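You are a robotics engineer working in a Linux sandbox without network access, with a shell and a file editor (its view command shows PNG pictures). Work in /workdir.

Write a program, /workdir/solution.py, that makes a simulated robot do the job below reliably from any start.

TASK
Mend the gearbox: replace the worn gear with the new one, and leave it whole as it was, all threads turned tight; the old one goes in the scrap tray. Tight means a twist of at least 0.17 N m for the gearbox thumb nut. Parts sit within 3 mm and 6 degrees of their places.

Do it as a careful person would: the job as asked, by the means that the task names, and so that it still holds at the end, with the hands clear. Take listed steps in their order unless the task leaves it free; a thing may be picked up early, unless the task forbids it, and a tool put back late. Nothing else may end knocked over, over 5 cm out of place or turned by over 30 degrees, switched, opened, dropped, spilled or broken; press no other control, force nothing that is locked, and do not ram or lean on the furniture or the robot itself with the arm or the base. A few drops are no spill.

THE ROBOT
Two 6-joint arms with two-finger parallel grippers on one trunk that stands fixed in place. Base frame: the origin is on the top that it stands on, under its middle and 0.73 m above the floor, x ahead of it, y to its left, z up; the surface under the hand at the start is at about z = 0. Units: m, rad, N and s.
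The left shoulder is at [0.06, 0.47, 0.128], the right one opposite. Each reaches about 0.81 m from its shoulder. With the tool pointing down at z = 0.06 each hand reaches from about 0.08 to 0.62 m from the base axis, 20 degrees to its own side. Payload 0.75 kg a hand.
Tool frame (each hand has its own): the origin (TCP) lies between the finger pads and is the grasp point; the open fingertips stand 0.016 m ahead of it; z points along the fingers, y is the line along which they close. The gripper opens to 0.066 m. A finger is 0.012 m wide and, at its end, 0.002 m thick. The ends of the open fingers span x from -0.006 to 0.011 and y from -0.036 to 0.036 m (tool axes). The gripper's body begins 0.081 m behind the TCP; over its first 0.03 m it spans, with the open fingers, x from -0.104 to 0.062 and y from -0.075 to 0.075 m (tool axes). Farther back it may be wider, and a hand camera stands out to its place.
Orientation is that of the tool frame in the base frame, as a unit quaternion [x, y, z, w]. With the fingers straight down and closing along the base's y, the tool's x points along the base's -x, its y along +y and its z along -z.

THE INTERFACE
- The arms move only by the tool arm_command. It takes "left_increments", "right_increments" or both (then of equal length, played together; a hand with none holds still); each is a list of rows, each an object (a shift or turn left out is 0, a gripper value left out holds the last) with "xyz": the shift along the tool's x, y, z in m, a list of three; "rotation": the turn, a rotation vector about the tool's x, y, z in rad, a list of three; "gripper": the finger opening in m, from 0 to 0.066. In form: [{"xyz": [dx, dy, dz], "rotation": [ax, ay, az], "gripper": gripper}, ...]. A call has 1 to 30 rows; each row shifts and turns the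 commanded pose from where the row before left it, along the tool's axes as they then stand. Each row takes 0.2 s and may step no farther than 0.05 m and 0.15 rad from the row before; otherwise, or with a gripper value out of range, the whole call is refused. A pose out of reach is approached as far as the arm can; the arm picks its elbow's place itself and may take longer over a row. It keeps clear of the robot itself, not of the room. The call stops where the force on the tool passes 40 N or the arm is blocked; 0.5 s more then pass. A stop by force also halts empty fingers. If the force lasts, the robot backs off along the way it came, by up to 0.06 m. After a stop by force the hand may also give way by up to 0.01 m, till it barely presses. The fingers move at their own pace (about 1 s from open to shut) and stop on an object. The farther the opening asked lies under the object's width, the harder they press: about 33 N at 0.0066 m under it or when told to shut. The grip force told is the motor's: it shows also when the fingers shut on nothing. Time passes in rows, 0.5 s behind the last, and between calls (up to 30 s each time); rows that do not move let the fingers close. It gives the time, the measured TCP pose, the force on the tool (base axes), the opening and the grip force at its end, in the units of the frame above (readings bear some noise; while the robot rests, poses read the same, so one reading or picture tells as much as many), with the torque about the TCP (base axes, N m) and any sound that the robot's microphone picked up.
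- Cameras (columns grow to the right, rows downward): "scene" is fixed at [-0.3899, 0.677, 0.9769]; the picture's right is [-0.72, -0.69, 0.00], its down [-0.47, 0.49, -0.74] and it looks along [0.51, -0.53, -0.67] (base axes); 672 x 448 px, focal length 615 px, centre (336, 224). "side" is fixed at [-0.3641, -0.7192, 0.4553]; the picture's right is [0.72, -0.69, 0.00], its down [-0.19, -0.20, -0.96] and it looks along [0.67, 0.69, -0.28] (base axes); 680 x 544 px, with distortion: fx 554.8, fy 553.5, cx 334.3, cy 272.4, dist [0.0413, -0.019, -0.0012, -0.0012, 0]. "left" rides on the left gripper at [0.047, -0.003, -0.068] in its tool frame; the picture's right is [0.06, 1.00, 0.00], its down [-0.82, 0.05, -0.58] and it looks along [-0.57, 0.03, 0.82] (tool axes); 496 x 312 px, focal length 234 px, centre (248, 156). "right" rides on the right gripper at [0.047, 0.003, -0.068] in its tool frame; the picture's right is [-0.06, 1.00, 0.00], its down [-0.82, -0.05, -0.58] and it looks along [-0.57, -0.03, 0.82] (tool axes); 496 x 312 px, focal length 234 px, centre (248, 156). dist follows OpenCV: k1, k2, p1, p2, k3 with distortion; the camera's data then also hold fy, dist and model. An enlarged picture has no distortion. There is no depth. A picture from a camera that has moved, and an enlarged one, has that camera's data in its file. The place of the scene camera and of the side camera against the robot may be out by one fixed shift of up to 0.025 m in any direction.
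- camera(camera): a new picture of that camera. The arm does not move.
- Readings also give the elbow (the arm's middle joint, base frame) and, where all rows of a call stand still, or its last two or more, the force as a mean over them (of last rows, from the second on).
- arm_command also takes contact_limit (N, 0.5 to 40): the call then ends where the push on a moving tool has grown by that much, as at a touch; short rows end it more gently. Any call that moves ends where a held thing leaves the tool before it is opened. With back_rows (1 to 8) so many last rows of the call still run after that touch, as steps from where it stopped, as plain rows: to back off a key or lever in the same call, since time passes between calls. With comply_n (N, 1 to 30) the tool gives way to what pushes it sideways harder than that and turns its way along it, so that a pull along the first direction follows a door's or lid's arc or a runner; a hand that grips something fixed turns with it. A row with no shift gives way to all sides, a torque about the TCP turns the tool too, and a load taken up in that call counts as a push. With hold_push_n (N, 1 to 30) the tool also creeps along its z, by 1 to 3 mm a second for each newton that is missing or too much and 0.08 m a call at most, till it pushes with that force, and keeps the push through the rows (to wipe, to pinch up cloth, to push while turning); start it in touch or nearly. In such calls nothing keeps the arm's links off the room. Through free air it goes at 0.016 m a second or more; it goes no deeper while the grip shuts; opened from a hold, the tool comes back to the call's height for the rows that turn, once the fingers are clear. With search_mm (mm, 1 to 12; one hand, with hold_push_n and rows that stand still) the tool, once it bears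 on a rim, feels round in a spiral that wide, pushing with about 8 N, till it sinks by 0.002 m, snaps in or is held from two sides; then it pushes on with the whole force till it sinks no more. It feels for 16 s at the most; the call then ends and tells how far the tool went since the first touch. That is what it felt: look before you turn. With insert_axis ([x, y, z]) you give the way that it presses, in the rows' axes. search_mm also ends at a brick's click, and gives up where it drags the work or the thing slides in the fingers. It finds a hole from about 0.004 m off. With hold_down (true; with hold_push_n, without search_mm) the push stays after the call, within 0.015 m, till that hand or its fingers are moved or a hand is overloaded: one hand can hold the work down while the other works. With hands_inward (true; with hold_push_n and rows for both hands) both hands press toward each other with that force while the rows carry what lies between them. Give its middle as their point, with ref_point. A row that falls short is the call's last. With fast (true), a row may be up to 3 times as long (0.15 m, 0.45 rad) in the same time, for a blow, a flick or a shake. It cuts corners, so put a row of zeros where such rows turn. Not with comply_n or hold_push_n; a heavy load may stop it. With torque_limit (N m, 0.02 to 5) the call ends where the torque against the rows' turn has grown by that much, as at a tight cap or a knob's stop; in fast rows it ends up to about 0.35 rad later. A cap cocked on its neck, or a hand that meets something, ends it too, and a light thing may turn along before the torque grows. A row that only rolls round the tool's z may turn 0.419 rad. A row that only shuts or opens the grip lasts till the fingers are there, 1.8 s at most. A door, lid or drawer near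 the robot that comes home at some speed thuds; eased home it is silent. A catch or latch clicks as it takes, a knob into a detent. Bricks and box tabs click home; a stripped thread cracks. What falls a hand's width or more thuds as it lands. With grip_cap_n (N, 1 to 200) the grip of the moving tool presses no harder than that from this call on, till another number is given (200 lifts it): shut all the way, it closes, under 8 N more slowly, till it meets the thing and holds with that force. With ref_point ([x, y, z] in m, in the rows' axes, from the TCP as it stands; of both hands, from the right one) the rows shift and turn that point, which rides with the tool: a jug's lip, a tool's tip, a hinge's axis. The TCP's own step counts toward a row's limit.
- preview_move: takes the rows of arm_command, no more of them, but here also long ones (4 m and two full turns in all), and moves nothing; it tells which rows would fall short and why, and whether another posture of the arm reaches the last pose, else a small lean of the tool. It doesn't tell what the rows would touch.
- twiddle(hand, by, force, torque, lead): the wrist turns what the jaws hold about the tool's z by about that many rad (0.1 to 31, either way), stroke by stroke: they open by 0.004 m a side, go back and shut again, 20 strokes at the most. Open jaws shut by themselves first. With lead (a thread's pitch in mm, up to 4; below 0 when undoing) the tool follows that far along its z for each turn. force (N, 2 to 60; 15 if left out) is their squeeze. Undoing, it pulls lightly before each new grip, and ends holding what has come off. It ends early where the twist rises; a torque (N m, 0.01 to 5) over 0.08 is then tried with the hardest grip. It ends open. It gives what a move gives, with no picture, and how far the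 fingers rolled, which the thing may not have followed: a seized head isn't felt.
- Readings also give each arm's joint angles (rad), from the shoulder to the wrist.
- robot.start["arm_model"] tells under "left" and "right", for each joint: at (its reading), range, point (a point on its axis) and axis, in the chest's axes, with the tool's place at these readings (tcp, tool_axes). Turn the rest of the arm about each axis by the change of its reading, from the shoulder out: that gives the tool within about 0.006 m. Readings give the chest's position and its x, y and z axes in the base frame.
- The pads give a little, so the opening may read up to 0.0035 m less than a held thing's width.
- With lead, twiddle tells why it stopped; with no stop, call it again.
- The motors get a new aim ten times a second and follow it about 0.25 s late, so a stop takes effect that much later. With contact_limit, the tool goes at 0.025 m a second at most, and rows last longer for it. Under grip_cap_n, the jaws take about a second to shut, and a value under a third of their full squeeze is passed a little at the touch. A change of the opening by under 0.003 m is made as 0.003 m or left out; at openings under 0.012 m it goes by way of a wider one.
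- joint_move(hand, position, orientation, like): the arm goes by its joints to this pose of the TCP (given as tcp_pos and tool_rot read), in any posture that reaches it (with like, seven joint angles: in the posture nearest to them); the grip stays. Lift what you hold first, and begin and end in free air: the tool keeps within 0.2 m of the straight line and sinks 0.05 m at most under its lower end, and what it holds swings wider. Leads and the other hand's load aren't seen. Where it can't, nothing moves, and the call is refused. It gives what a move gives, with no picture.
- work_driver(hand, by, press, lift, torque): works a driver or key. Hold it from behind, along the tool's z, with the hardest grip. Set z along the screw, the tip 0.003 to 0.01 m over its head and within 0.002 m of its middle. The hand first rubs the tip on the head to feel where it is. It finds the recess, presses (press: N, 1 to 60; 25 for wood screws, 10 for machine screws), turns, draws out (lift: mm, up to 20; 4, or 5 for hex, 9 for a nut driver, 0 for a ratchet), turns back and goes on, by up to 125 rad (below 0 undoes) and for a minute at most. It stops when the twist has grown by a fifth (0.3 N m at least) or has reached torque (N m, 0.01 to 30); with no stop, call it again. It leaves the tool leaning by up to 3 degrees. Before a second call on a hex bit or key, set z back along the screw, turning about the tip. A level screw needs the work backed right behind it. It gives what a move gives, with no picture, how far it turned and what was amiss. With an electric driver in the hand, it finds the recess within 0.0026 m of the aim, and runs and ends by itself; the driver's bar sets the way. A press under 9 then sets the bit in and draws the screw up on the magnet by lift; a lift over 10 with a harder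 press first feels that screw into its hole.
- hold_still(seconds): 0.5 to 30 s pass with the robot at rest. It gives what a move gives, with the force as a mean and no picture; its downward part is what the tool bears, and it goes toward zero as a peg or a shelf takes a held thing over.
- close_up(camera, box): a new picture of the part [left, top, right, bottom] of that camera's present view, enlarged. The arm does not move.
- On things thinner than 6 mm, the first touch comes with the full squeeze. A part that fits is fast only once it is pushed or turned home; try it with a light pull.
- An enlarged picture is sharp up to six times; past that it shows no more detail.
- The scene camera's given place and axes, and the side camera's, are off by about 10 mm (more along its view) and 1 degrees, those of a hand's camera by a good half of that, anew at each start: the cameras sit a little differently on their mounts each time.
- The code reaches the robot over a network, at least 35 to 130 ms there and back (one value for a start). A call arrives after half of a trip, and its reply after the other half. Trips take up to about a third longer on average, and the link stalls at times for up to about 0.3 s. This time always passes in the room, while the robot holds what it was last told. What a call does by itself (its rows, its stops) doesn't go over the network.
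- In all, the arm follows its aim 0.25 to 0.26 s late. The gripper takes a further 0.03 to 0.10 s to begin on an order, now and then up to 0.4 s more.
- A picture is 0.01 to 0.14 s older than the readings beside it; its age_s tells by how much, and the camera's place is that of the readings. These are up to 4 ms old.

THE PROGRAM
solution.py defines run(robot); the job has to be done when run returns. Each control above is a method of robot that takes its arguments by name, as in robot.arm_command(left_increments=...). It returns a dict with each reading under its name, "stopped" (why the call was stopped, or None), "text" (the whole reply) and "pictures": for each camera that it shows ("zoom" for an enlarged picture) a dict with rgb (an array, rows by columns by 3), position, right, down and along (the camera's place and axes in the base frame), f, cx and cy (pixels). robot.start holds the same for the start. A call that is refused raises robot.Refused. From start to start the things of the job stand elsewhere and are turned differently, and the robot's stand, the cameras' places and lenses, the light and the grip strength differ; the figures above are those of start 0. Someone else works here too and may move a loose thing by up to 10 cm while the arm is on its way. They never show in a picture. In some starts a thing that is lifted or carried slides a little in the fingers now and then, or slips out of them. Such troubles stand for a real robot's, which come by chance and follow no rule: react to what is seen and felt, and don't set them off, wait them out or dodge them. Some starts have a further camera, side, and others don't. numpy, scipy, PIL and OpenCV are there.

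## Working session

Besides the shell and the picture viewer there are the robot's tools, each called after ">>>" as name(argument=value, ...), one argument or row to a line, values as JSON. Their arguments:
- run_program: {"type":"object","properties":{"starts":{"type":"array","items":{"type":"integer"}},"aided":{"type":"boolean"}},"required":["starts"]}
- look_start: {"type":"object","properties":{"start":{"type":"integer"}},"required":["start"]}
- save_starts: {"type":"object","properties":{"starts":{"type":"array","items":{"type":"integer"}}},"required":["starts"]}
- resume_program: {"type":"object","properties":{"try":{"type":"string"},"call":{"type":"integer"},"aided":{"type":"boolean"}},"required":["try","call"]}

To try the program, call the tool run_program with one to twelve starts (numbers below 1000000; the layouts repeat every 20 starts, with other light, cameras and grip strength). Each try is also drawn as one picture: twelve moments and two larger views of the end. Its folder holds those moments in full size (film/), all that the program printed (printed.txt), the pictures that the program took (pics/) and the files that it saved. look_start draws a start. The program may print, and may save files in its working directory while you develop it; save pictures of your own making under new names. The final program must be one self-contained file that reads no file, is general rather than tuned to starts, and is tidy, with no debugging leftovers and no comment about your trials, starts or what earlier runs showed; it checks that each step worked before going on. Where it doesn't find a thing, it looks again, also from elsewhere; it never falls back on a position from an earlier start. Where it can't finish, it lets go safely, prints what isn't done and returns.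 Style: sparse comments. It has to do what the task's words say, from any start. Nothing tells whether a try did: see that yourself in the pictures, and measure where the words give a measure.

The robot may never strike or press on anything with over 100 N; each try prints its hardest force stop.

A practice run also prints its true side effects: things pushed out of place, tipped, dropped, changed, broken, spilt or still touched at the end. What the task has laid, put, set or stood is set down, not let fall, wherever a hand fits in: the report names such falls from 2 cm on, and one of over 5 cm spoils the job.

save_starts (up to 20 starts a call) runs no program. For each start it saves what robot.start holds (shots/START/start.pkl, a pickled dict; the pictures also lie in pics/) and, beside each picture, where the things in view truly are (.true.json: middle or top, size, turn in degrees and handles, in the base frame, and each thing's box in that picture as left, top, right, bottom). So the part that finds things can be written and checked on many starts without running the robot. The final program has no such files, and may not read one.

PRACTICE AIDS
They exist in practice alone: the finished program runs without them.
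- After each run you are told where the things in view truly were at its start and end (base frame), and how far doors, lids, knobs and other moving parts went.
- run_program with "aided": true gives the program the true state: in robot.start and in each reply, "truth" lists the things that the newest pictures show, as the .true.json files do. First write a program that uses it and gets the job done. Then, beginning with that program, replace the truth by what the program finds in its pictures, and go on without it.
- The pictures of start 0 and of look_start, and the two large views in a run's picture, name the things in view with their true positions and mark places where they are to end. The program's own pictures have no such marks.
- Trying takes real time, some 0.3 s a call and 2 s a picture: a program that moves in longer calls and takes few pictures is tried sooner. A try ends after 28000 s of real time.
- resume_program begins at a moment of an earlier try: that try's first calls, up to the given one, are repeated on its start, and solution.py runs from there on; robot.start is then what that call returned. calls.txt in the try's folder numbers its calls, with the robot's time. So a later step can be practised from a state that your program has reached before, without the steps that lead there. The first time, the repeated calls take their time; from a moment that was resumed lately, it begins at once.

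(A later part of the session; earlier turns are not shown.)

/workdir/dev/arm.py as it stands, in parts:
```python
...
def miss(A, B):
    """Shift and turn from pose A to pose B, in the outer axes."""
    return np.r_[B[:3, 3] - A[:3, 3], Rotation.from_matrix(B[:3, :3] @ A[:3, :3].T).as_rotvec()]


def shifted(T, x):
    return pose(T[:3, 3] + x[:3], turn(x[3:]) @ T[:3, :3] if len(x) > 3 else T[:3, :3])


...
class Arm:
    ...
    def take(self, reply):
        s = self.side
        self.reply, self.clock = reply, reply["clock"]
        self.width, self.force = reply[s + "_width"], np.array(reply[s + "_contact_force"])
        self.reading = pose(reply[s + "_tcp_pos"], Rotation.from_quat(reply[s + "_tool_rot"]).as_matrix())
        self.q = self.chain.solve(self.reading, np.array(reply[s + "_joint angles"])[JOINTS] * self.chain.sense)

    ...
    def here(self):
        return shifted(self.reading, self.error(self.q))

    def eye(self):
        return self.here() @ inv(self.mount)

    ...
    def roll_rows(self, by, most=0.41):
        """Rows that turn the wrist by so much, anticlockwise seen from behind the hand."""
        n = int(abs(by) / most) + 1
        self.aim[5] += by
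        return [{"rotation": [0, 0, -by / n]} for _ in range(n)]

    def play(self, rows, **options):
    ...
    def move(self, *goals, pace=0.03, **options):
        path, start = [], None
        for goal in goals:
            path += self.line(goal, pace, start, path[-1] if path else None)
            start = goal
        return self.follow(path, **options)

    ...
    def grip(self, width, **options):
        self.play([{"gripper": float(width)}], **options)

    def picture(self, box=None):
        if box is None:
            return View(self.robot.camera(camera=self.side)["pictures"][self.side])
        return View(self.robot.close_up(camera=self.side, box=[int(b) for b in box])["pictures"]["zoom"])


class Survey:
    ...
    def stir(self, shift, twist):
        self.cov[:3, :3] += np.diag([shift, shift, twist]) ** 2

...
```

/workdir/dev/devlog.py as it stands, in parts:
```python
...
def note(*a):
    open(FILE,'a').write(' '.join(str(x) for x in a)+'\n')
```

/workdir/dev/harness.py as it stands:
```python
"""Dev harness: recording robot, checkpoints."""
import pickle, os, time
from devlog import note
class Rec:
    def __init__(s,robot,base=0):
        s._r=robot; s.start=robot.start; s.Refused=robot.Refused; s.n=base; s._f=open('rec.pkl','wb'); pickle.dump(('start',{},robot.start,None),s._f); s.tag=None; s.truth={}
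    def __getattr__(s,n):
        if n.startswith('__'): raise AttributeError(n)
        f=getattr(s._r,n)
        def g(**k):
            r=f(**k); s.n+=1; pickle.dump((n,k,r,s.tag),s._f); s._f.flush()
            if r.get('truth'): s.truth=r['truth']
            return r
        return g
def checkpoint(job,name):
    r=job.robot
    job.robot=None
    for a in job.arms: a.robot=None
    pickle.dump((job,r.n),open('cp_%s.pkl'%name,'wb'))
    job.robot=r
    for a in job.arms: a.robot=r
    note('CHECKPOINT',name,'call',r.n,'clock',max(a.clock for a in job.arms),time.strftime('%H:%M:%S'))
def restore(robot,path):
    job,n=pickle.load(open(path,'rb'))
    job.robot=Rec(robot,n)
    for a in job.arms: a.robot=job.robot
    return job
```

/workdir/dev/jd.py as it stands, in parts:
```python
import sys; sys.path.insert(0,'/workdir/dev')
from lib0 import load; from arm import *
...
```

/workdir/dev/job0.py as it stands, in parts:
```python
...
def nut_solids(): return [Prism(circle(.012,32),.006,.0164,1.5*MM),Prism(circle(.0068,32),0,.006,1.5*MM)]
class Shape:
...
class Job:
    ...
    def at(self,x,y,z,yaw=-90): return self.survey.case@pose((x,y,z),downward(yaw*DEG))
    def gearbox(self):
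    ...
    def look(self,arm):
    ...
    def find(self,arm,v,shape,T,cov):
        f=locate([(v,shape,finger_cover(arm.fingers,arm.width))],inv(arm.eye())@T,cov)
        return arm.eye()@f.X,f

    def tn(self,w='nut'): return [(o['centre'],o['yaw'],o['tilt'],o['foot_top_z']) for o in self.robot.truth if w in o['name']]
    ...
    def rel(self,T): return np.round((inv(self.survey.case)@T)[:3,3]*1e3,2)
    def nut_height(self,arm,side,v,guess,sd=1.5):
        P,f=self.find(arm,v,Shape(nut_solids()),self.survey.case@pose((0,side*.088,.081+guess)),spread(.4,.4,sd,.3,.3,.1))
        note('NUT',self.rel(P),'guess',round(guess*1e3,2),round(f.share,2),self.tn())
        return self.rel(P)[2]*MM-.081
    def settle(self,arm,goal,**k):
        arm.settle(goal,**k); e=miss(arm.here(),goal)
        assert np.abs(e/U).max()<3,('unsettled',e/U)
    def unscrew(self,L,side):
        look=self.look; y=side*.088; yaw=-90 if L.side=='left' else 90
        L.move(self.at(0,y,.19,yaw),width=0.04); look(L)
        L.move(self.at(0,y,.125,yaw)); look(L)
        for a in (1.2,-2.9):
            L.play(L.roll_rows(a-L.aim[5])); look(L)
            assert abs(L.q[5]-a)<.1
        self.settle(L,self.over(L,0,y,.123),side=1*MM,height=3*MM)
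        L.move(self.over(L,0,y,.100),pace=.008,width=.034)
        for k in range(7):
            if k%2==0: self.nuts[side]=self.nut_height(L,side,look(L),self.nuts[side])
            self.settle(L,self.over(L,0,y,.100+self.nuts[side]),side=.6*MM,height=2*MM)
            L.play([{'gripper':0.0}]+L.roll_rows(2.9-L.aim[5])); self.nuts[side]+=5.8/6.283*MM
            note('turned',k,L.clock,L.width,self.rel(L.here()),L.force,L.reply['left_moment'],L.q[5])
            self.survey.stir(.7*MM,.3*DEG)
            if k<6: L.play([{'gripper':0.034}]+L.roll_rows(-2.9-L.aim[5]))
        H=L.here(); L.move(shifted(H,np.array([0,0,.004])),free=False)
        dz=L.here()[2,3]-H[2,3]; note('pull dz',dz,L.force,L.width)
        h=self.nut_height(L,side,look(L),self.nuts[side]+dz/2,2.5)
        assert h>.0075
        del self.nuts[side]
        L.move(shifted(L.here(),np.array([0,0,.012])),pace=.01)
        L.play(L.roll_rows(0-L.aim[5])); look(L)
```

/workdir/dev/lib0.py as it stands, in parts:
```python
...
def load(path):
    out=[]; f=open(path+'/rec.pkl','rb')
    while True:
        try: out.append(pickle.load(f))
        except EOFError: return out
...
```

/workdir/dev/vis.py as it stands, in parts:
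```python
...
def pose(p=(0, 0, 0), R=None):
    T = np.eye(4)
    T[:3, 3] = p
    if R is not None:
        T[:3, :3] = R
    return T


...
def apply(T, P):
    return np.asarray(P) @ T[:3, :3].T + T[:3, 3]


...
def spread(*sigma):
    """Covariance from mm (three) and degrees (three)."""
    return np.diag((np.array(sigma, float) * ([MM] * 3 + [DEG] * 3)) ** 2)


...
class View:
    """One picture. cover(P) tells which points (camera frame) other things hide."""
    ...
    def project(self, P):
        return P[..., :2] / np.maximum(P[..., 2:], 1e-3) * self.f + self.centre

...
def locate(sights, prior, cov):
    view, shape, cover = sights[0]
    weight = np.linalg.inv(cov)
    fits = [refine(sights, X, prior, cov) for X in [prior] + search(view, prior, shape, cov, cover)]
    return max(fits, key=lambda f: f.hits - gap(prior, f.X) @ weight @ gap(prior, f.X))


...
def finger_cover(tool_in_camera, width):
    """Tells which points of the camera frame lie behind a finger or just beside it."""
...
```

View /workdir/view/m.png

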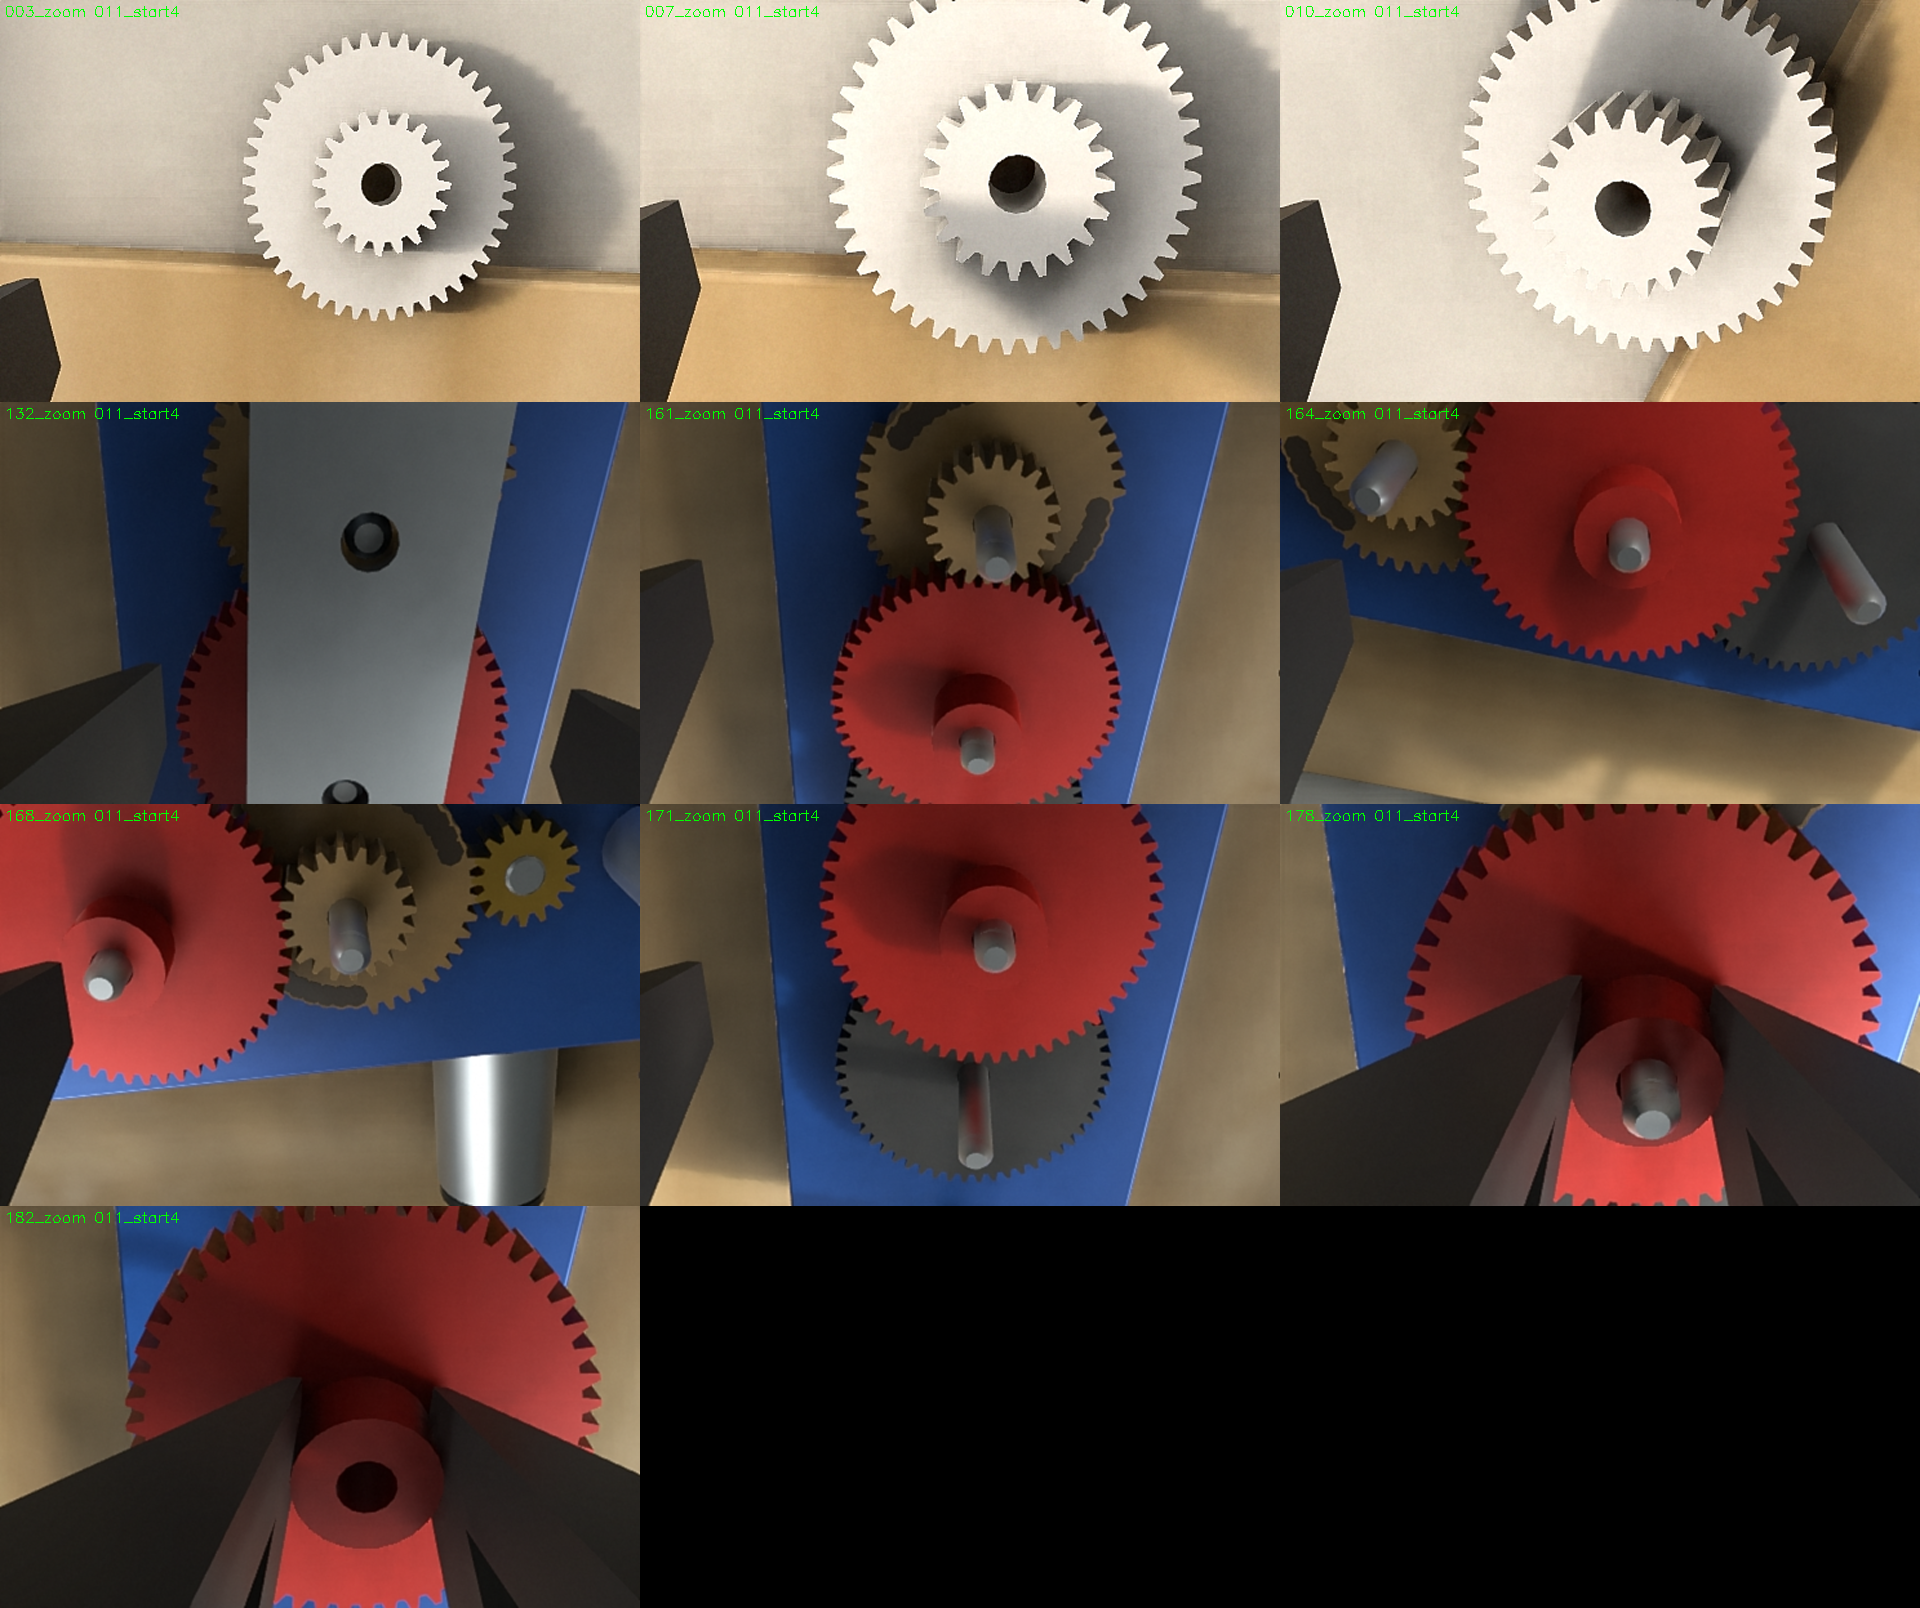

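```bash
cd /workdir && cat > solution.py <<'E'
import sys,os,time
sys.path.insert(0,'/workdir/dev')
from job0 import *
def run(robot):
    J=restore(robot,'/workdir/runs/011_start4/cp_nutsdown.pkl'); robot=J.robot
    L,R=J.arms; at=J.at; look=J.look
    L.move(at(0,.018,.11)); look(L)
    J.settle(L,at(0,.018,.11),side=.6*MM,height=3*MM); L.move(at(0,.018,.087),pace=.008); look(L); J.settle(L,at(0,.018,.087),height=1.5*MM)
    L.grip(0); look(L); H0=inv(J.survey.case)@L.here(); note('bridge',L.width,J.rel(L.here()))
    def b(dx,dy,dyaw,z): return J.survey.case@shifted(H0,np.array([dx*MM,dy*MM,z*MM,0,0,dyaw*DEG]))
    for dx,dy,dyaw in ((0,0,0),(1.2,0,0),(0,1.2,0),(0,0,.8),(2.5,0,0),(0,0,0)):
        note('TRIAL',dx,dy,dyaw)
        L.move(b(0,0,0,18),pace=.005,free=False); J.survey.stir(.5*MM,.3*DEG)
        L.settle(b(dx,dy,dyaw,18),lean=.25*DEG); note('  at',np.round(miss(b(0,0,0,0),L.here())/U,2))
        for z in (12,7,2,-2):
            L.move(b(dx,dy,dyaw,z),pace=.004,free=False); e=miss(b(0,0,0,0),L.here())/U
            note('  down',z,np.round(e,2),L.force,L.reply['left_moment'])
            if e[2]-z>6: break
        if e[2]<1.5: look(L)
        else: L.picture()
        note(J.tn('bridge'),J.tn('output'))
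    L.grip(.045); L.move(at(0,.018,.14),at(.09,.17,.14),at(.09,.17,.06),width=.04)
    nut=Shape(nut_solids()); P=J.survey.case@pose((.09,.17,.009))
    for z,c in ((.027,spread(3,3,2,.5,.5,.1)),(.027,spread(1,1,1,.5,.5,.1))):
        P,f=J.find(L,L.picture(),nut,P,c); note('parked',J.rel(P),f.share)
        g=pose(P[:3,3]+[0,0,.018],at(0,0,0)[:3,:3]); L.move(g,pace=.01)
    J.settle(L,g,height=1*MM); L.grip(0)
    P,f=J.find(L,L.picture(),nut,P,spread(1,1,1,.5,.5,.1)); held=inv(L.here())@P; note('held',held[:3,3],f.share)
    L.move(at(.09,.17,.125),at(0,.088,.125)); look(L)
    P,f=J.find(L,L.picture([166,90,330,193]),nut,L.here()@held,spread(1,1,1,1,1,.1)); note('held',(inv(L.here())@P)[:3,3],f.share)
    L.play(L.roll_rows(2.9-L.aim[5])); look(L)
    def over(z): return J.over(L,0,.088,z)@pose(-held[:3,3]*[1,1,0])
    h=held[2,3]
    L.move(over(.091+h),pace=.006); look(L); J.settle(L,over(.091+h),height=1*MM)
    checkpoint(J,'overstud')
    for z in (.087,.084):
        L.move(over(z+h),pace=.004,free=False); note('down',z,J.rel(L.here()@held),L.force)
    J.nuts[1]=.006
    J.nut_height(L,1,look(L),.006)
    for k in range(9):
        slow=J.nuts[1]<1.3*MM
        if not slow:
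            L.play(L.roll_rows(-2.9-L.aim[5]),torque_limit=.1); J.nuts[1]-=.92*MM
            note('turned',k,L.clock,L.width,J.rel(L.here()),L.force,L.reply['left_moment'],L.q[5])
        else:
            L.play(L.roll_rows(-2.9-L.aim[5],.1),torque_limit=.06); note('slow',L.clock,L.q[5],L.reply['left_moment'],L.reply['stopped'])
            if L.reply['stopped']:
                look(L); note(J.tn(),J.tn('output'))
                for i in range(14):
                    L.play(L.roll_rows(-.02)+[{},{},{}]); note('tight',i,'aim',round(L.aim[5],4),'q',round(L.q[5],4),L.reply['left_moment'],L.force,L.width)
                    if abs(L.reply['left_moment'][2])>.3: break
                note(L.reply['text'])
                J.survey.stir(1*MM,2*DEG); look(L); note(J.tn(),J.tn('output'))
                L.grip(.034); look(L); note(J.tn(),J.tn('output'))
                break
        J.survey.stir(.7*MM,.3*DEG)
        L.play([{'gripper':0.034}]+L.roll_rows(2.9-L.aim[5]))
        J.nuts[1]=J.nut_height(L,1,look(L),J.nuts[1])
        J.settle(L,J.over(L,0,.088,.099+J.nuts[1]),side=.6*MM,height=1.5*MM)
        L.grip(0)
    checkpoint(J,'tight')
E
```

```text
(no output)
```

>>> resume_program(
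  try="runs/011_start4",
  call=101,
  aided=true,
)

```text
start 4: the program ran to its end; ended at 394 s after 128 calls; force stops 0; side effects: none; picture: runs/012_start4/film.png
truly, at the start (base frame, m): output gear middle [0.175, -0.001, 0.048], turned -90.0 degrees; new gear middle [0.248, -0.208, 0.014], turned 92.0 degrees; middle gear middle [0.175, 0.035, 0.058], turned -90.0 degrees; bearing bridge middle [0.175, 0.035, 0.077], turned -90.0 degrees; gearbox thumb nut middle [0.175, 0.123, 0.089], turned -90.0 degrees; gearbox thumb nut middle [0.175, -0.053, 0.089], turned -90.0 degrees; worn gear middle [0.175, 0.071, 0.053], turned -90.0 degrees; scrap top [0.175, 0.213, 0.013], turned -90.0 degrees; dust cloth middle [0.351, 0.424, 0.001], its own corners [[0.218, 0.56, 0.002], [0.214, 0.3, 0.001], [0.477, 0.293, 0.001], [0.48, 0.553, 0.002]], 100% lying open; scrap tray middle [0.175, 0.213, 0.02], turned -90.0 degrees
truly, at the end (base frame, m): output gear middle [0.175, -0.002, 0.048], turned -90.0 degrees; new gear middle [0.248, -0.21, 0.014], turned 92.0 degrees; middle gear middle [0.175, 0.034, 0.058], turned -90.0 degrees; bearing bridge middle [0.175, 0.034, 0.077], turned -90.0 degrees; gearbox thumb nut middle [0.175, 0.122, 0.089], turned 37.0 degrees; gearbox thumb nut middle [0.264, -0.101, 0.018], turned -88.0 degrees; worn gear middle [0.175, 0.07, 0.053], turned -90.0 degrees; scrap top [0.175, 0.212, 0.013], turned -90.0 degrees; gearbox case middle [0.2, 0.034, 0.049], turned -90.0 degrees; scrap tray middle [0.175, 0.212, 0.02], turned -90.0 degrees; gearbox board middle [0.21, 0.033, 0.005], turned -90.0 degrees; gearbox leaflet middle [0.488, 0.035, 0.133], turned -91.0 degrees; dust cloth middle [0.351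, 0.424, 0.001], its own corners [[0.218, 0.56, 0.002], [0.214, 0.3, 0.001], [0.477, 0.293, 0.001], [0.48, 0.553, 0.002]], 100% lying open
```

```bash
cd /workdir; grep -v -E "went|settle" runs/012*/log.txt | cut -c1-240
```

```text
look 203.4 0.76 203 surprise [ 0.05 -0.09 -0.05 -0.08  0.05 -0.16] at [  0.2  17.5 110.3] G [173.5  34.3   0.3] m [ 0.84  0.29 -0.    0.47  0.26  0.  ]
look 205.7 0.76 185 surprise [ 0.02 -0.19 -0.23  0.05  0.2  -0.17] at [ 0.3 17.9 87. ] G [173.6  34.3   0.2] m [ 0.85  0.28 -0.    0.47  0.26  0.  ]
look 207.4 0.72 137 surprise [-0.3   0.29 -0.05  0.02 -0.17 -0.08] at [ 0.2 17.9 87. ] G [173.7  34.3   0.2] m [ 0.84  0.28 -0.    0.47  0.26  0.  ]
bridge 0.0271 [ 0.21 17.9  86.97]
TRIAL 0 0 0
  at [-0.12 -0.16 19.09 -0.07  0.06 -0.03]
  down 12 [ 0.25  0.57 10.6  -0.08 -0.09  0.02] [-1.1  2.2 -3. ] [-0.1, -0.03, 0.05]
  down 7 [ 0.43  1.08  5.21  0.33 -0.01 -0.06] [-0.3  4.5 -3.3] [-0.1, -0.07, -0.01]
  down 2 [ 0.11  1.    0.41  0.17 -0.   -0.08] [-0.8  2.7 -3.6] [-0.08, -0.02, -0.01]
  down -2 [ 0.3   0.5   0.1   0.   -0.   -0.08] [ 0.7 -1.5  4.2] [0.44, 0.07, -0.05]
look 218.8 0.75 143 surprise [-0.42 -0.4  -0.12  0.02 -0.29  0.07] at [ 0.2 18.1 87. ] G [173.9  34.5   0.2] m [ 0.85  0.29 -0.    0.47  0.26  0.  ]
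[([0.175, 0.034, 0.077], -90.0, 0, [0.073, 0.081])] [([0.175, -0.002, 0.048], -90.0, 0, [0.043, 0.052])]
TRIAL 1.2 0 0
  at [ 1.53  0.16 18.25 -0.07 -0.02  0.01]
  down 12 [ 1.42 -0.13 15.15 -0.15 -0.1  -0.08] [0.  0.1 0.7] [0.18, -0.02, 0.0]
  down 7 [ 0.89 -0.81  9.24  0.01  0.07 -0.25] [ 2.  -3.7  5.6] [0.48, 0.09, -0.02]
  down 2 [ 0.88 -0.71  9.15 -0.56 -0.17 -0.19] [0.  0.1 8.6] [0.37, 0.14, 0.0]
[([0.176, 0.033, 0.085], -91.0, 5, [0.072, 0.097])] [([0.175, -0.002, 0.048], -90.0, 0, [0.043, 0.052])]
TRIAL 0 1.2 0
  at [-0.47  0.26 18.45 -0.15 -0.1  -0.23]
  down 12 [-0.39  0.48 11.65 -0.07 -0.01 -0.09] [-0.8 -2.1 -3.7] [-0.22, -0.08, 0.02]
  down 7 [ 0.09  0.59  8.85 -0.23 -0.01 -0.18] [-0.5 -1.7 -1.4] [-0.28, -0.04, 0.05]
  down 2 [-0.23  0.61  2.95  0.    0.07  0.06] [-1.6  1.4 -4.1] [-0.17, -0.05, 0.04]
  down -2 [-0.34  1.22 -0.14 -0.24 -0.   -0.04] [-1.8  1.2 -3.6] [-0.21, -0.05, 0.03]
look 242.3 0.74 142 surprise [ 0.24 -1.05 -0.06  0.06 -0.13  0.14] at [ 0.1 18.2 86.8] G [173.6  35.3   0.1] m [ 0.85  0.29 -0.    0.47  0.26  0.  ]
[([0.175, 0.035, 0.077], -90.0, 0, [0.073, 0.081])] [([0.175, -0.002, 0.048], -90.0, 0, [0.043, 0.052])]
TRIAL 0 0 0.8
  at [-0.1   0.57 18.44  0.17  0.17  0.62]
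  down 12 [ 0.27 -0.42 11.25  0.17 -0.14  0.36] [-0.7  0.9 -2.3] [-0.07, -0.04, -0.05]
  down 7 [-0.26 -0.19  5.74  0.08  0.11  0.67] [-0.6  1.6 -2. ] [-0.08, 0.01, 0.01]
  down 2 [ 0.12 -0.29  0.56  0.16 -0.14  0.57] [-1.5  1.  -3.1] [-0.14, -0.04, -0.07]
  down -2 [ 0.01 -1.28 -0.45 -0.08 -0.05  0.64] [-1.3 -4.8  6.4] [0.46, 0.03, 0.02]
look 256.2 0.72 137 surprise [-0.12  1.42  0.21 -0.17 -0.07 -0.38] at [ 0.1 17.7 86.6] G [173.8  34.4   0.4] m [ 0.85  0.28 -0.    0.47  0.26  0.  ]
[([0.175, 0.034, 0.077], -90.0, 0, [0.073, 0.081])] [([0.175, -0.001, 0.048], -90.0, 0, [0.043, 0.052])]
TRIAL 2.5 0 0
  at [ 2.31 -0.04 18.22  0.05  0.07 -0.01]
  down 12 [ 2.69 -0.43 14.83 -0.12 -0.08 -0.03] [ 0.7 -1.2  2.3] [0.43, 0.06, 0.01]
  down 7 [ 2.87 -0.83 14.73 -0.93 -0.23 -0.05] [-1.2  5.8 -1.4] [-0.18, -0.06, 0.01]
[([0.178, 0.033, 0.092], -90.0, 0, [0.088, 0.096])] [([0.175, -0.002, 0.048], -90.0, 0, [0.043, 0.052])]
TRIAL 0 0 0
  at [ 0.31 -0.15 18.34 -0.04 -0.17  0.07]
  down 12 [ 0.69 -0.23 13.53 -0.2  -0.    0.05] [-0.2 -0.8  0.1] [0.11, 0.08, -0.03]
  down 7 [ 0.27 -0.21  8.13  0.03 -0.08  0.2 ] [ 0.4 -0.2 -0.6] [0.15, 0.03, 0.0]
  down 2 [ 0.15  0.1   2.43 -0.13 -0.08  0.1 ] [ 0.7 -0.6 -0.7] [0.09, 0.02, 0.03]
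  down -2 [-0.07  0.52 -0.27 -0.29  0.09  0.17] [-1.8  3.1 -1.8] [0.02, 0.0, 0.01]
look 274.7 0.71 136 surprise [-0.02 -0.31  0.05 -0.02 -0.06  0.11] at [ 0.1 18.1 86.7] G [173.7  34.6   0.3] m [ 0.85  0.28 -0.    0.47  0.26  0.  ]
[([0.175, 0.034, 0.077], -90.0, 0, [0.073, 0.081])] [([0.175, -0.002, 0.048], -90.0, 0, [0.043, 0.052])]
parked [ 90.72 167.48   9.68] 0.6382131406451597
parked [ 90.52 168.29   9.51] 0.4387324407077508
held [-0.0004 -0.0001  0.0188] 0.44267948154866854
look 289.8 0.6 208 surprise [ 0.02  0.45 -0.71 -0.12 -0.17  0.2 ] at [ -0.3  89.3 123.1] G [173.7  34.7   0.3] m [ 0.85  0.28 -0.    0.47  0.26  0.  ]
held [-0.0011  0.0001  0.0201] 0.4665321499736608
look 293.1 0.82 83 surprise [ 0.02 -0.12  0.21  0.38  0.11 -0.13] at [ -0.5  89.1 123.5] G [173.7  34.7   0.3] m [ 0.87  0.28 -0.    0.48  0.28  0.  ]
look 295.0 0.79 73 surprise [-0.23 -0.17  0.4   0.19  0.07 -0.24] at [  0.4  87.1 108.8] G [173.7  34.8   0.3] m [ 0.87  0.27 -0.    0.48  0.28  0.  ]
CHECKPOINT overstud call 179 clock 297.7 10:55:15
down 0.087 [-0.53 88.41 86.67] [ 1.  -0.5  4.7]
down 0.084 [-0.51 88.23 86.66] [0.  1.9 4. ]
look 300.2 0.83 69 surprise [ 0.07 -0.16  0.03  0.2   0.06 -0.21] at [ -0.5  87.9 105.5] G [173.7  34.8   0.3] m [ 0.86  0.27 -0.    0.48  0.29  0.  ]
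NUT [-0.45 88.4  86.37] guess 6.0 0.54 [([0.175, 0.122, 0.095], 57.0, 0, [0.087, 0.104]), ([0.264, -0.101, 0.018], -88.0, 0, [0.009, 0.026])]
turned 0 304.1 0.0225 [ -0.35  87.64 104.62] [ 0.4  0.1 -1.8] [0.21, 0.01, 0.02] -2.880482612153248
look 308.1 0.84 72 surprise [ 0.05  0.15  0.1   0.19  0.02 -0.31] at [ -0.5  87.8 104.8] G [173.9  34.6   0.4] m [ 0.86  0.27 -0.    0.48  0.29  0.  ]
NUT [-0.24 87.95 86.02] guess 5.08 0.5 [([0.175, 0.122, 0.095], 86.0, 0, [0.086, 0.103]), ([0.264, -0.101, 0.018], -88.0, 0, [0.009, 0.026])]
turned 1 313.1 0.0228 [ -0.45  88.11 103.86] [-0.2 -1.1  0.1] [0.17, 0.03, 0.03] -2.880370568640546
look 317.1 0.8 69 surprise [ 0.41 -0.5   0.13  0.19  0.07 -0.05] at [ -0.2  87.7 104.1] G [173.6  34.7   0.4] m [ 0.85  0.27 -0.    0.48  0.3   0.  ]
NUT [-0.27 87.99 85.09] guess 4.1 0.49 [([0.175, 0.122, 0.094], 117.0, 0, [0.085, 0.102]), ([0.264, -0.101, 0.018], -88.0, 0, [0.009, 0.026])]
turned 2 323.5 0.023 [ -0.21  87.69 103.38] [ 0.3 -1.8  0. ] [0.25, -0.06, 0.02] -2.881777427751786
look 327.5 0.81 70 surprise [ 0.28 -0.08  0.05  0.1  -0.   -0.13] at [  0.2  87.6 103.6] G [173.5  34.7   0.5] m [ 0.85  0.27 -0.    0.48  0.3   0.  ]
NUT [-0.16 87.96 84.23] guess 3.17 0.49 [([0.175, 0.122, 0.093], 145.0, 0, [0.084, 0.101]), ([0.264, -0.101, 0.018], -88.0, 0, [0.009, 0.026])]
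turned 3 332.5 0.023 [  0.26  87.9  102.91] [ 0.  -1.9 -0.6] [0.28, -0.21, -0.01] -2.8828543236363373
look 336.6 0.83 71 surprise [-0.16 -0.52 -0.06  0.16  0.06 -0.11] at [ -0.1  87.7 103.2] G [173.7  35.    0.5] m [ 0.85  0.28 -0.    0.48  0.3   0.  ]
NUT [-0.26 88.07 83.28] guess 2.31 0.47 [([0.175, 0.123, 0.092], 173.0, 0, [0.083, 0.1]), ([0.264, -0.101, 0.018], -88.0, 0, [0.009, 0.026])]
turned 4 344.3 0.0228 [ -0.06  88.01 101.28] [ 0.6 -3.1  0.4] [0.31, 0.01, 0.03] -2.8775659981324417
look 348.2 0.82 68 surprise [ 0.06 -0.25  0.03  0.13  0.03 -0.19] at [ -0.2  88.2 101.7] G [173.8  35.1   0.6] m [ 0.84  0.28 -0.    0.48  0.31  0.  ]
NUT [-0.18 88.03 82.47] guess 1.36 0.47 [([0.175, 0.123, 0.091], -159.0, 0, [0.082, 0.099]), ([0.264, -0.101, 0.018], -88.0, 0, [0.009, 0.026])]
turned 5 354.3 0.0223 [ -0.14  88.12 100.78] [-0.6 -0.1 -2.1] [-0.03, -0.18, 0.03] -2.8895104717643343
look 358.2 0.8 67 surprise [-0.08 -0.18  0.07  0.1  -0.   -0.01] at [ -0.6  88.3 101.3] G [173.9  35.1   0.6] m [ 0.84  0.28 -0.    0.48  0.31  0.  ]
NUT [-0.16 87.98 81.44] guess 0.55 0.44 [([0.175, 0.123, 0.09], -131.0, 0, [0.081, 0.098]), ([0.264, -0.101, 0.018], -88.0, 0, [0.009, 0.026])]
    STOP stopped in row 3 (left hand): the torque grew by the amount asked; the commanded pose is now the measured one
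slow 372.9 -0.32607236604233475 [0.04, -0.05, -0.16] stopped in row 3 (left hand): the torque grew by the amount asked; the commanded pose is now the measured one
look 372.9 0.64 187 surprise [-0.06 -0.05 -0.25 -0.07  0.02  0.38] at [-0.3 88.8 98.6] G [173.7  35.1   0.4] m [ 0.85  0.26 -0.    0.47  0.31  0.  ]
[([0.175, 0.122, 0.089], 46.0, 0, [0.081, 0.098]), ([0.264, -0.101, 0.018], -88.0, 0, [0.009, 0.026])] [([0.175, -0.002, 0.048], -90.0, 0, [0.043, 0.052])]
tight 0 aim -0.3461 q -0.3234 [0.09, -0.08, 0.05] [-0.5 -1.   0.2] 0.0225
tight 1 aim -0.3661 q -0.3413 [0.06, -0.12, 0.12] [-0.7 -1.2 -0.7] 0.0223
tight 2 aim -0.3861 q -0.3599 [0.04, -0.12, 0.12] [-0.3  0.2  0.5] 0.0223
tight 3 aim -0.4061 q -0.3817 [0.04, -0.16, 0.19] [-0.4 -0.8 -1.1] 0.0223
tight 4 aim -0.4261 q -0.4008 [0.04, -0.04, 0.12] [ 0.2 -1.1  0. ] 0.0223
tight 5 aim -0.4461 q -0.4191 [0.04, 0.0, 0.15] [ 0.5 -0.2 -0.9] 0.0221
tight 6 aim -0.4661 q -0.4426 [0.01, -0.01, 0.18] [ 0.9  0.9 -0.3] 0.0221
tight 7 aim -0.4861 q -0.4593 [-0.01, -0.07, 0.16] [-0.1 -0.1  0.7] 0.0221
tight 8 aim -0.5061 q -0.4806 [-0.03, -0.05, 0.18] [-1.  0.  0.] 0.0221
tight 9 aim -0.5261 q -0.492 [-0.1, -0.08, 0.21] [-0.7  1.8 -0.6] 0.0221
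tight 10 aim -0.5461 q -0.5212 [-0.15, -0.07, 0.17] [-0.3  0.9 -0.3] 0.0221
tight 11 aim -0.5661 q -0.5358 [-0.05, 0.01, 0.19] [-0.1  1.2  0. ] 0.0221
tight 12 aim -0.5861 q -0.5541 [-0.13, -0.15, 0.22] [-1.   2.  -0.3] 0.0221
tight 13 aim -0.6061 q -0.5743 [-0.18, -0.04, 0.22] [0.2 2.2 0.1] 0.0221
clock: 392.7
left_tcp_pos: [0.1724, 0.1257, 0.1007]
left_tool_rot: [0.776, 0.63, -0.023, -0.013]
left_contact_force: [0.2, 2.2, 0.1]
left_mean force: [-0.86, 2.21, 0.11]
left_moment: [-0.18, -0.04, 0.22]
left_width: 0.0221
left_finger_force: 32.5
left_joint angles: [1.227, 0.099, 0.0, 1.883, 0.056, 1.169, -0.572]
left_elbow: [0.0901, 0.3859, 0.421]
right_tcp_pos: [0.2632, -0.3213, 0.2269]
right_tool_rot: [-0.458, 0.889, 0.017, -0.005]
right_contact_force: [0.6, 1.2, -0.6]
right_mean force: [0.11, -0.24, 0.05]
right_moment: [0.01, 0.02, 0.0]
right_width: 0.0398
right_finger_force: 0.2
right_joint angles: [0.604, -0.349, 0.0, 1.932, 0.035, 1.566, -0.349]
right_elbow: [0.0219, -0.497, 0.43]
left joints allow a turn about the tool's z of: [2.443, -3.665]
chest position: [0.0, -0.0001, 0.1281]
chest axes: [[1.0, 0.0, 0.0], [0.0, 1.0, 0.0], [0.0, 0.0, 1.0]]
look 392.7 0.62 168 surprise [-0.03  0.16 -0.04  0.03  0.09  0.02] at [-0.  89.  98.2] G [173.7  35.    0.4] m [ 0.85  0.26 -0.    0.47  0.31  0.  ]
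[([0.175, 0.122, 0.089], 38.0, 0, [0.081, 0.098]), ([0.264, -0.101, 0.018], -88.0, 0, [0.009, 0.026])] [([0.175, -0.002, 0.048], -90.0, 0, [0.043, 0.052])]
look 394.3 0.64 210 surprise [-0.12 -0.04 -0.09  0.    0.08  0.06] at [-0.  89.  98.3] G [173.7  35.    0.4] m [ 0.85  0.26 -0.    0.46  0.31  0.  ]
[([0.175, 0.122, 0.089], 37.0, 0, [0.081, 0.098]), ([0.264, -0.101, 0.018], -88.0, 0, [0.009, 0.026])] [([0.175, -0.002, 0.048], -90.0, 0, [0.043, 0.052])]
CHECKPOINT tight call 229 clock 394.3 10:59:30
```

```bash
cd /workdir
cat > dev/off.py <<'E'
"""Offline helpers: pictures of a run with camera poses in the gearbox frame."""
import sys; sys.path.insert(0,'/workdir/dev')
from lib0 import load
from job0 import *
def views(run):
    out=[]; last=None
    for i,(n,k,r,t) in enumerate(load(run)):
        if 'left_width' in r: last=r
        if n in('camera','close_up'):
            p=list(r['pictures'].values())[0]; cam=k['camera']
            out.append(dict(i=i,cam=cam,zoom=n=='close_up',pic=p,width=last.get(cam+'_width'),truth=r.get('truth'),reply=last))
    return out
def rect(v,X,z,c,half,res):
    g=np.arange(-half,half,res); P=np.dstack(np.meshgrid(g+c[0],-g+c[1])+[np.full((len(g),len(g)),z)]) if isinstance(np.meshgrid(g,g),list) else np.dstack(list(np.meshgrid(g+c[0],-g+c[1]))+[np.full((len(g),len(g)),z)])
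    uv=v.project(apply(X,P)).astype(np.float32)
    return cv2.remap(v.rgb,uv,None,cv2.INTER_CUBIC)
E
python3 - <<'E'
import sys; sys.path.insert(0,'/workdir/dev')
from off import *
V=views('runs/011_start4')
J,_=pickle.load(open('runs/011_start4/cp_bridgedown.pkl','rb'))
L=J.arms[0]
ims=[]; keep=[]
for a,b in zip(V,V[1:]):
    if b['zoom'] and b['i']>128 and b['i']<146:
        v=View(a['pic']); z=View(b['pic'])
        L.take(a['reply']); prior=inv(L.eye())@J.survey.case
        cov=finger_cover(L.fingers,L.width)
        f=locate([(v,J.gearbox(),cov),(z,J.gearbox(),cov)],prior,spread(2,2,2,1,1,1))
        print(b['i'],f.share,f.hits,np.sqrt(np.diag(f.cov))/U)
        keep.append((a,b,f.X))
        ims.append(np.hstack([rect(z,f.X,h,c,.03,.0001) for h,c in ((.062,(0,0)),(.052,(0,.036)),(.062,(0,.036)))]))
pickle.dump(keep,open('dev/gearviews.pkl','wb'))
cv2.imwrite('view/m.png',np.vstack(ims[:4])[::1,:,::-1])
E
```

```text
131 0.6597212567728928 194.61777074800338 [0.1865 0.4473 0.139  0.2028 0.3082 0.0616]
134 0.6816596418000695 203.13457325642074 [0.1184 0.0988 0.1274 0.1624 0.1313 0.0649]
137 0.564963910649475 187.00305442497626 [0.1373 0.0709 0.1398 0.163  0.1364 0.07  ]
140 0.6294738514536407 169.95793989248298 [0.1522 0.2709 0.166  0.2252 0.267  0.0721]
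```

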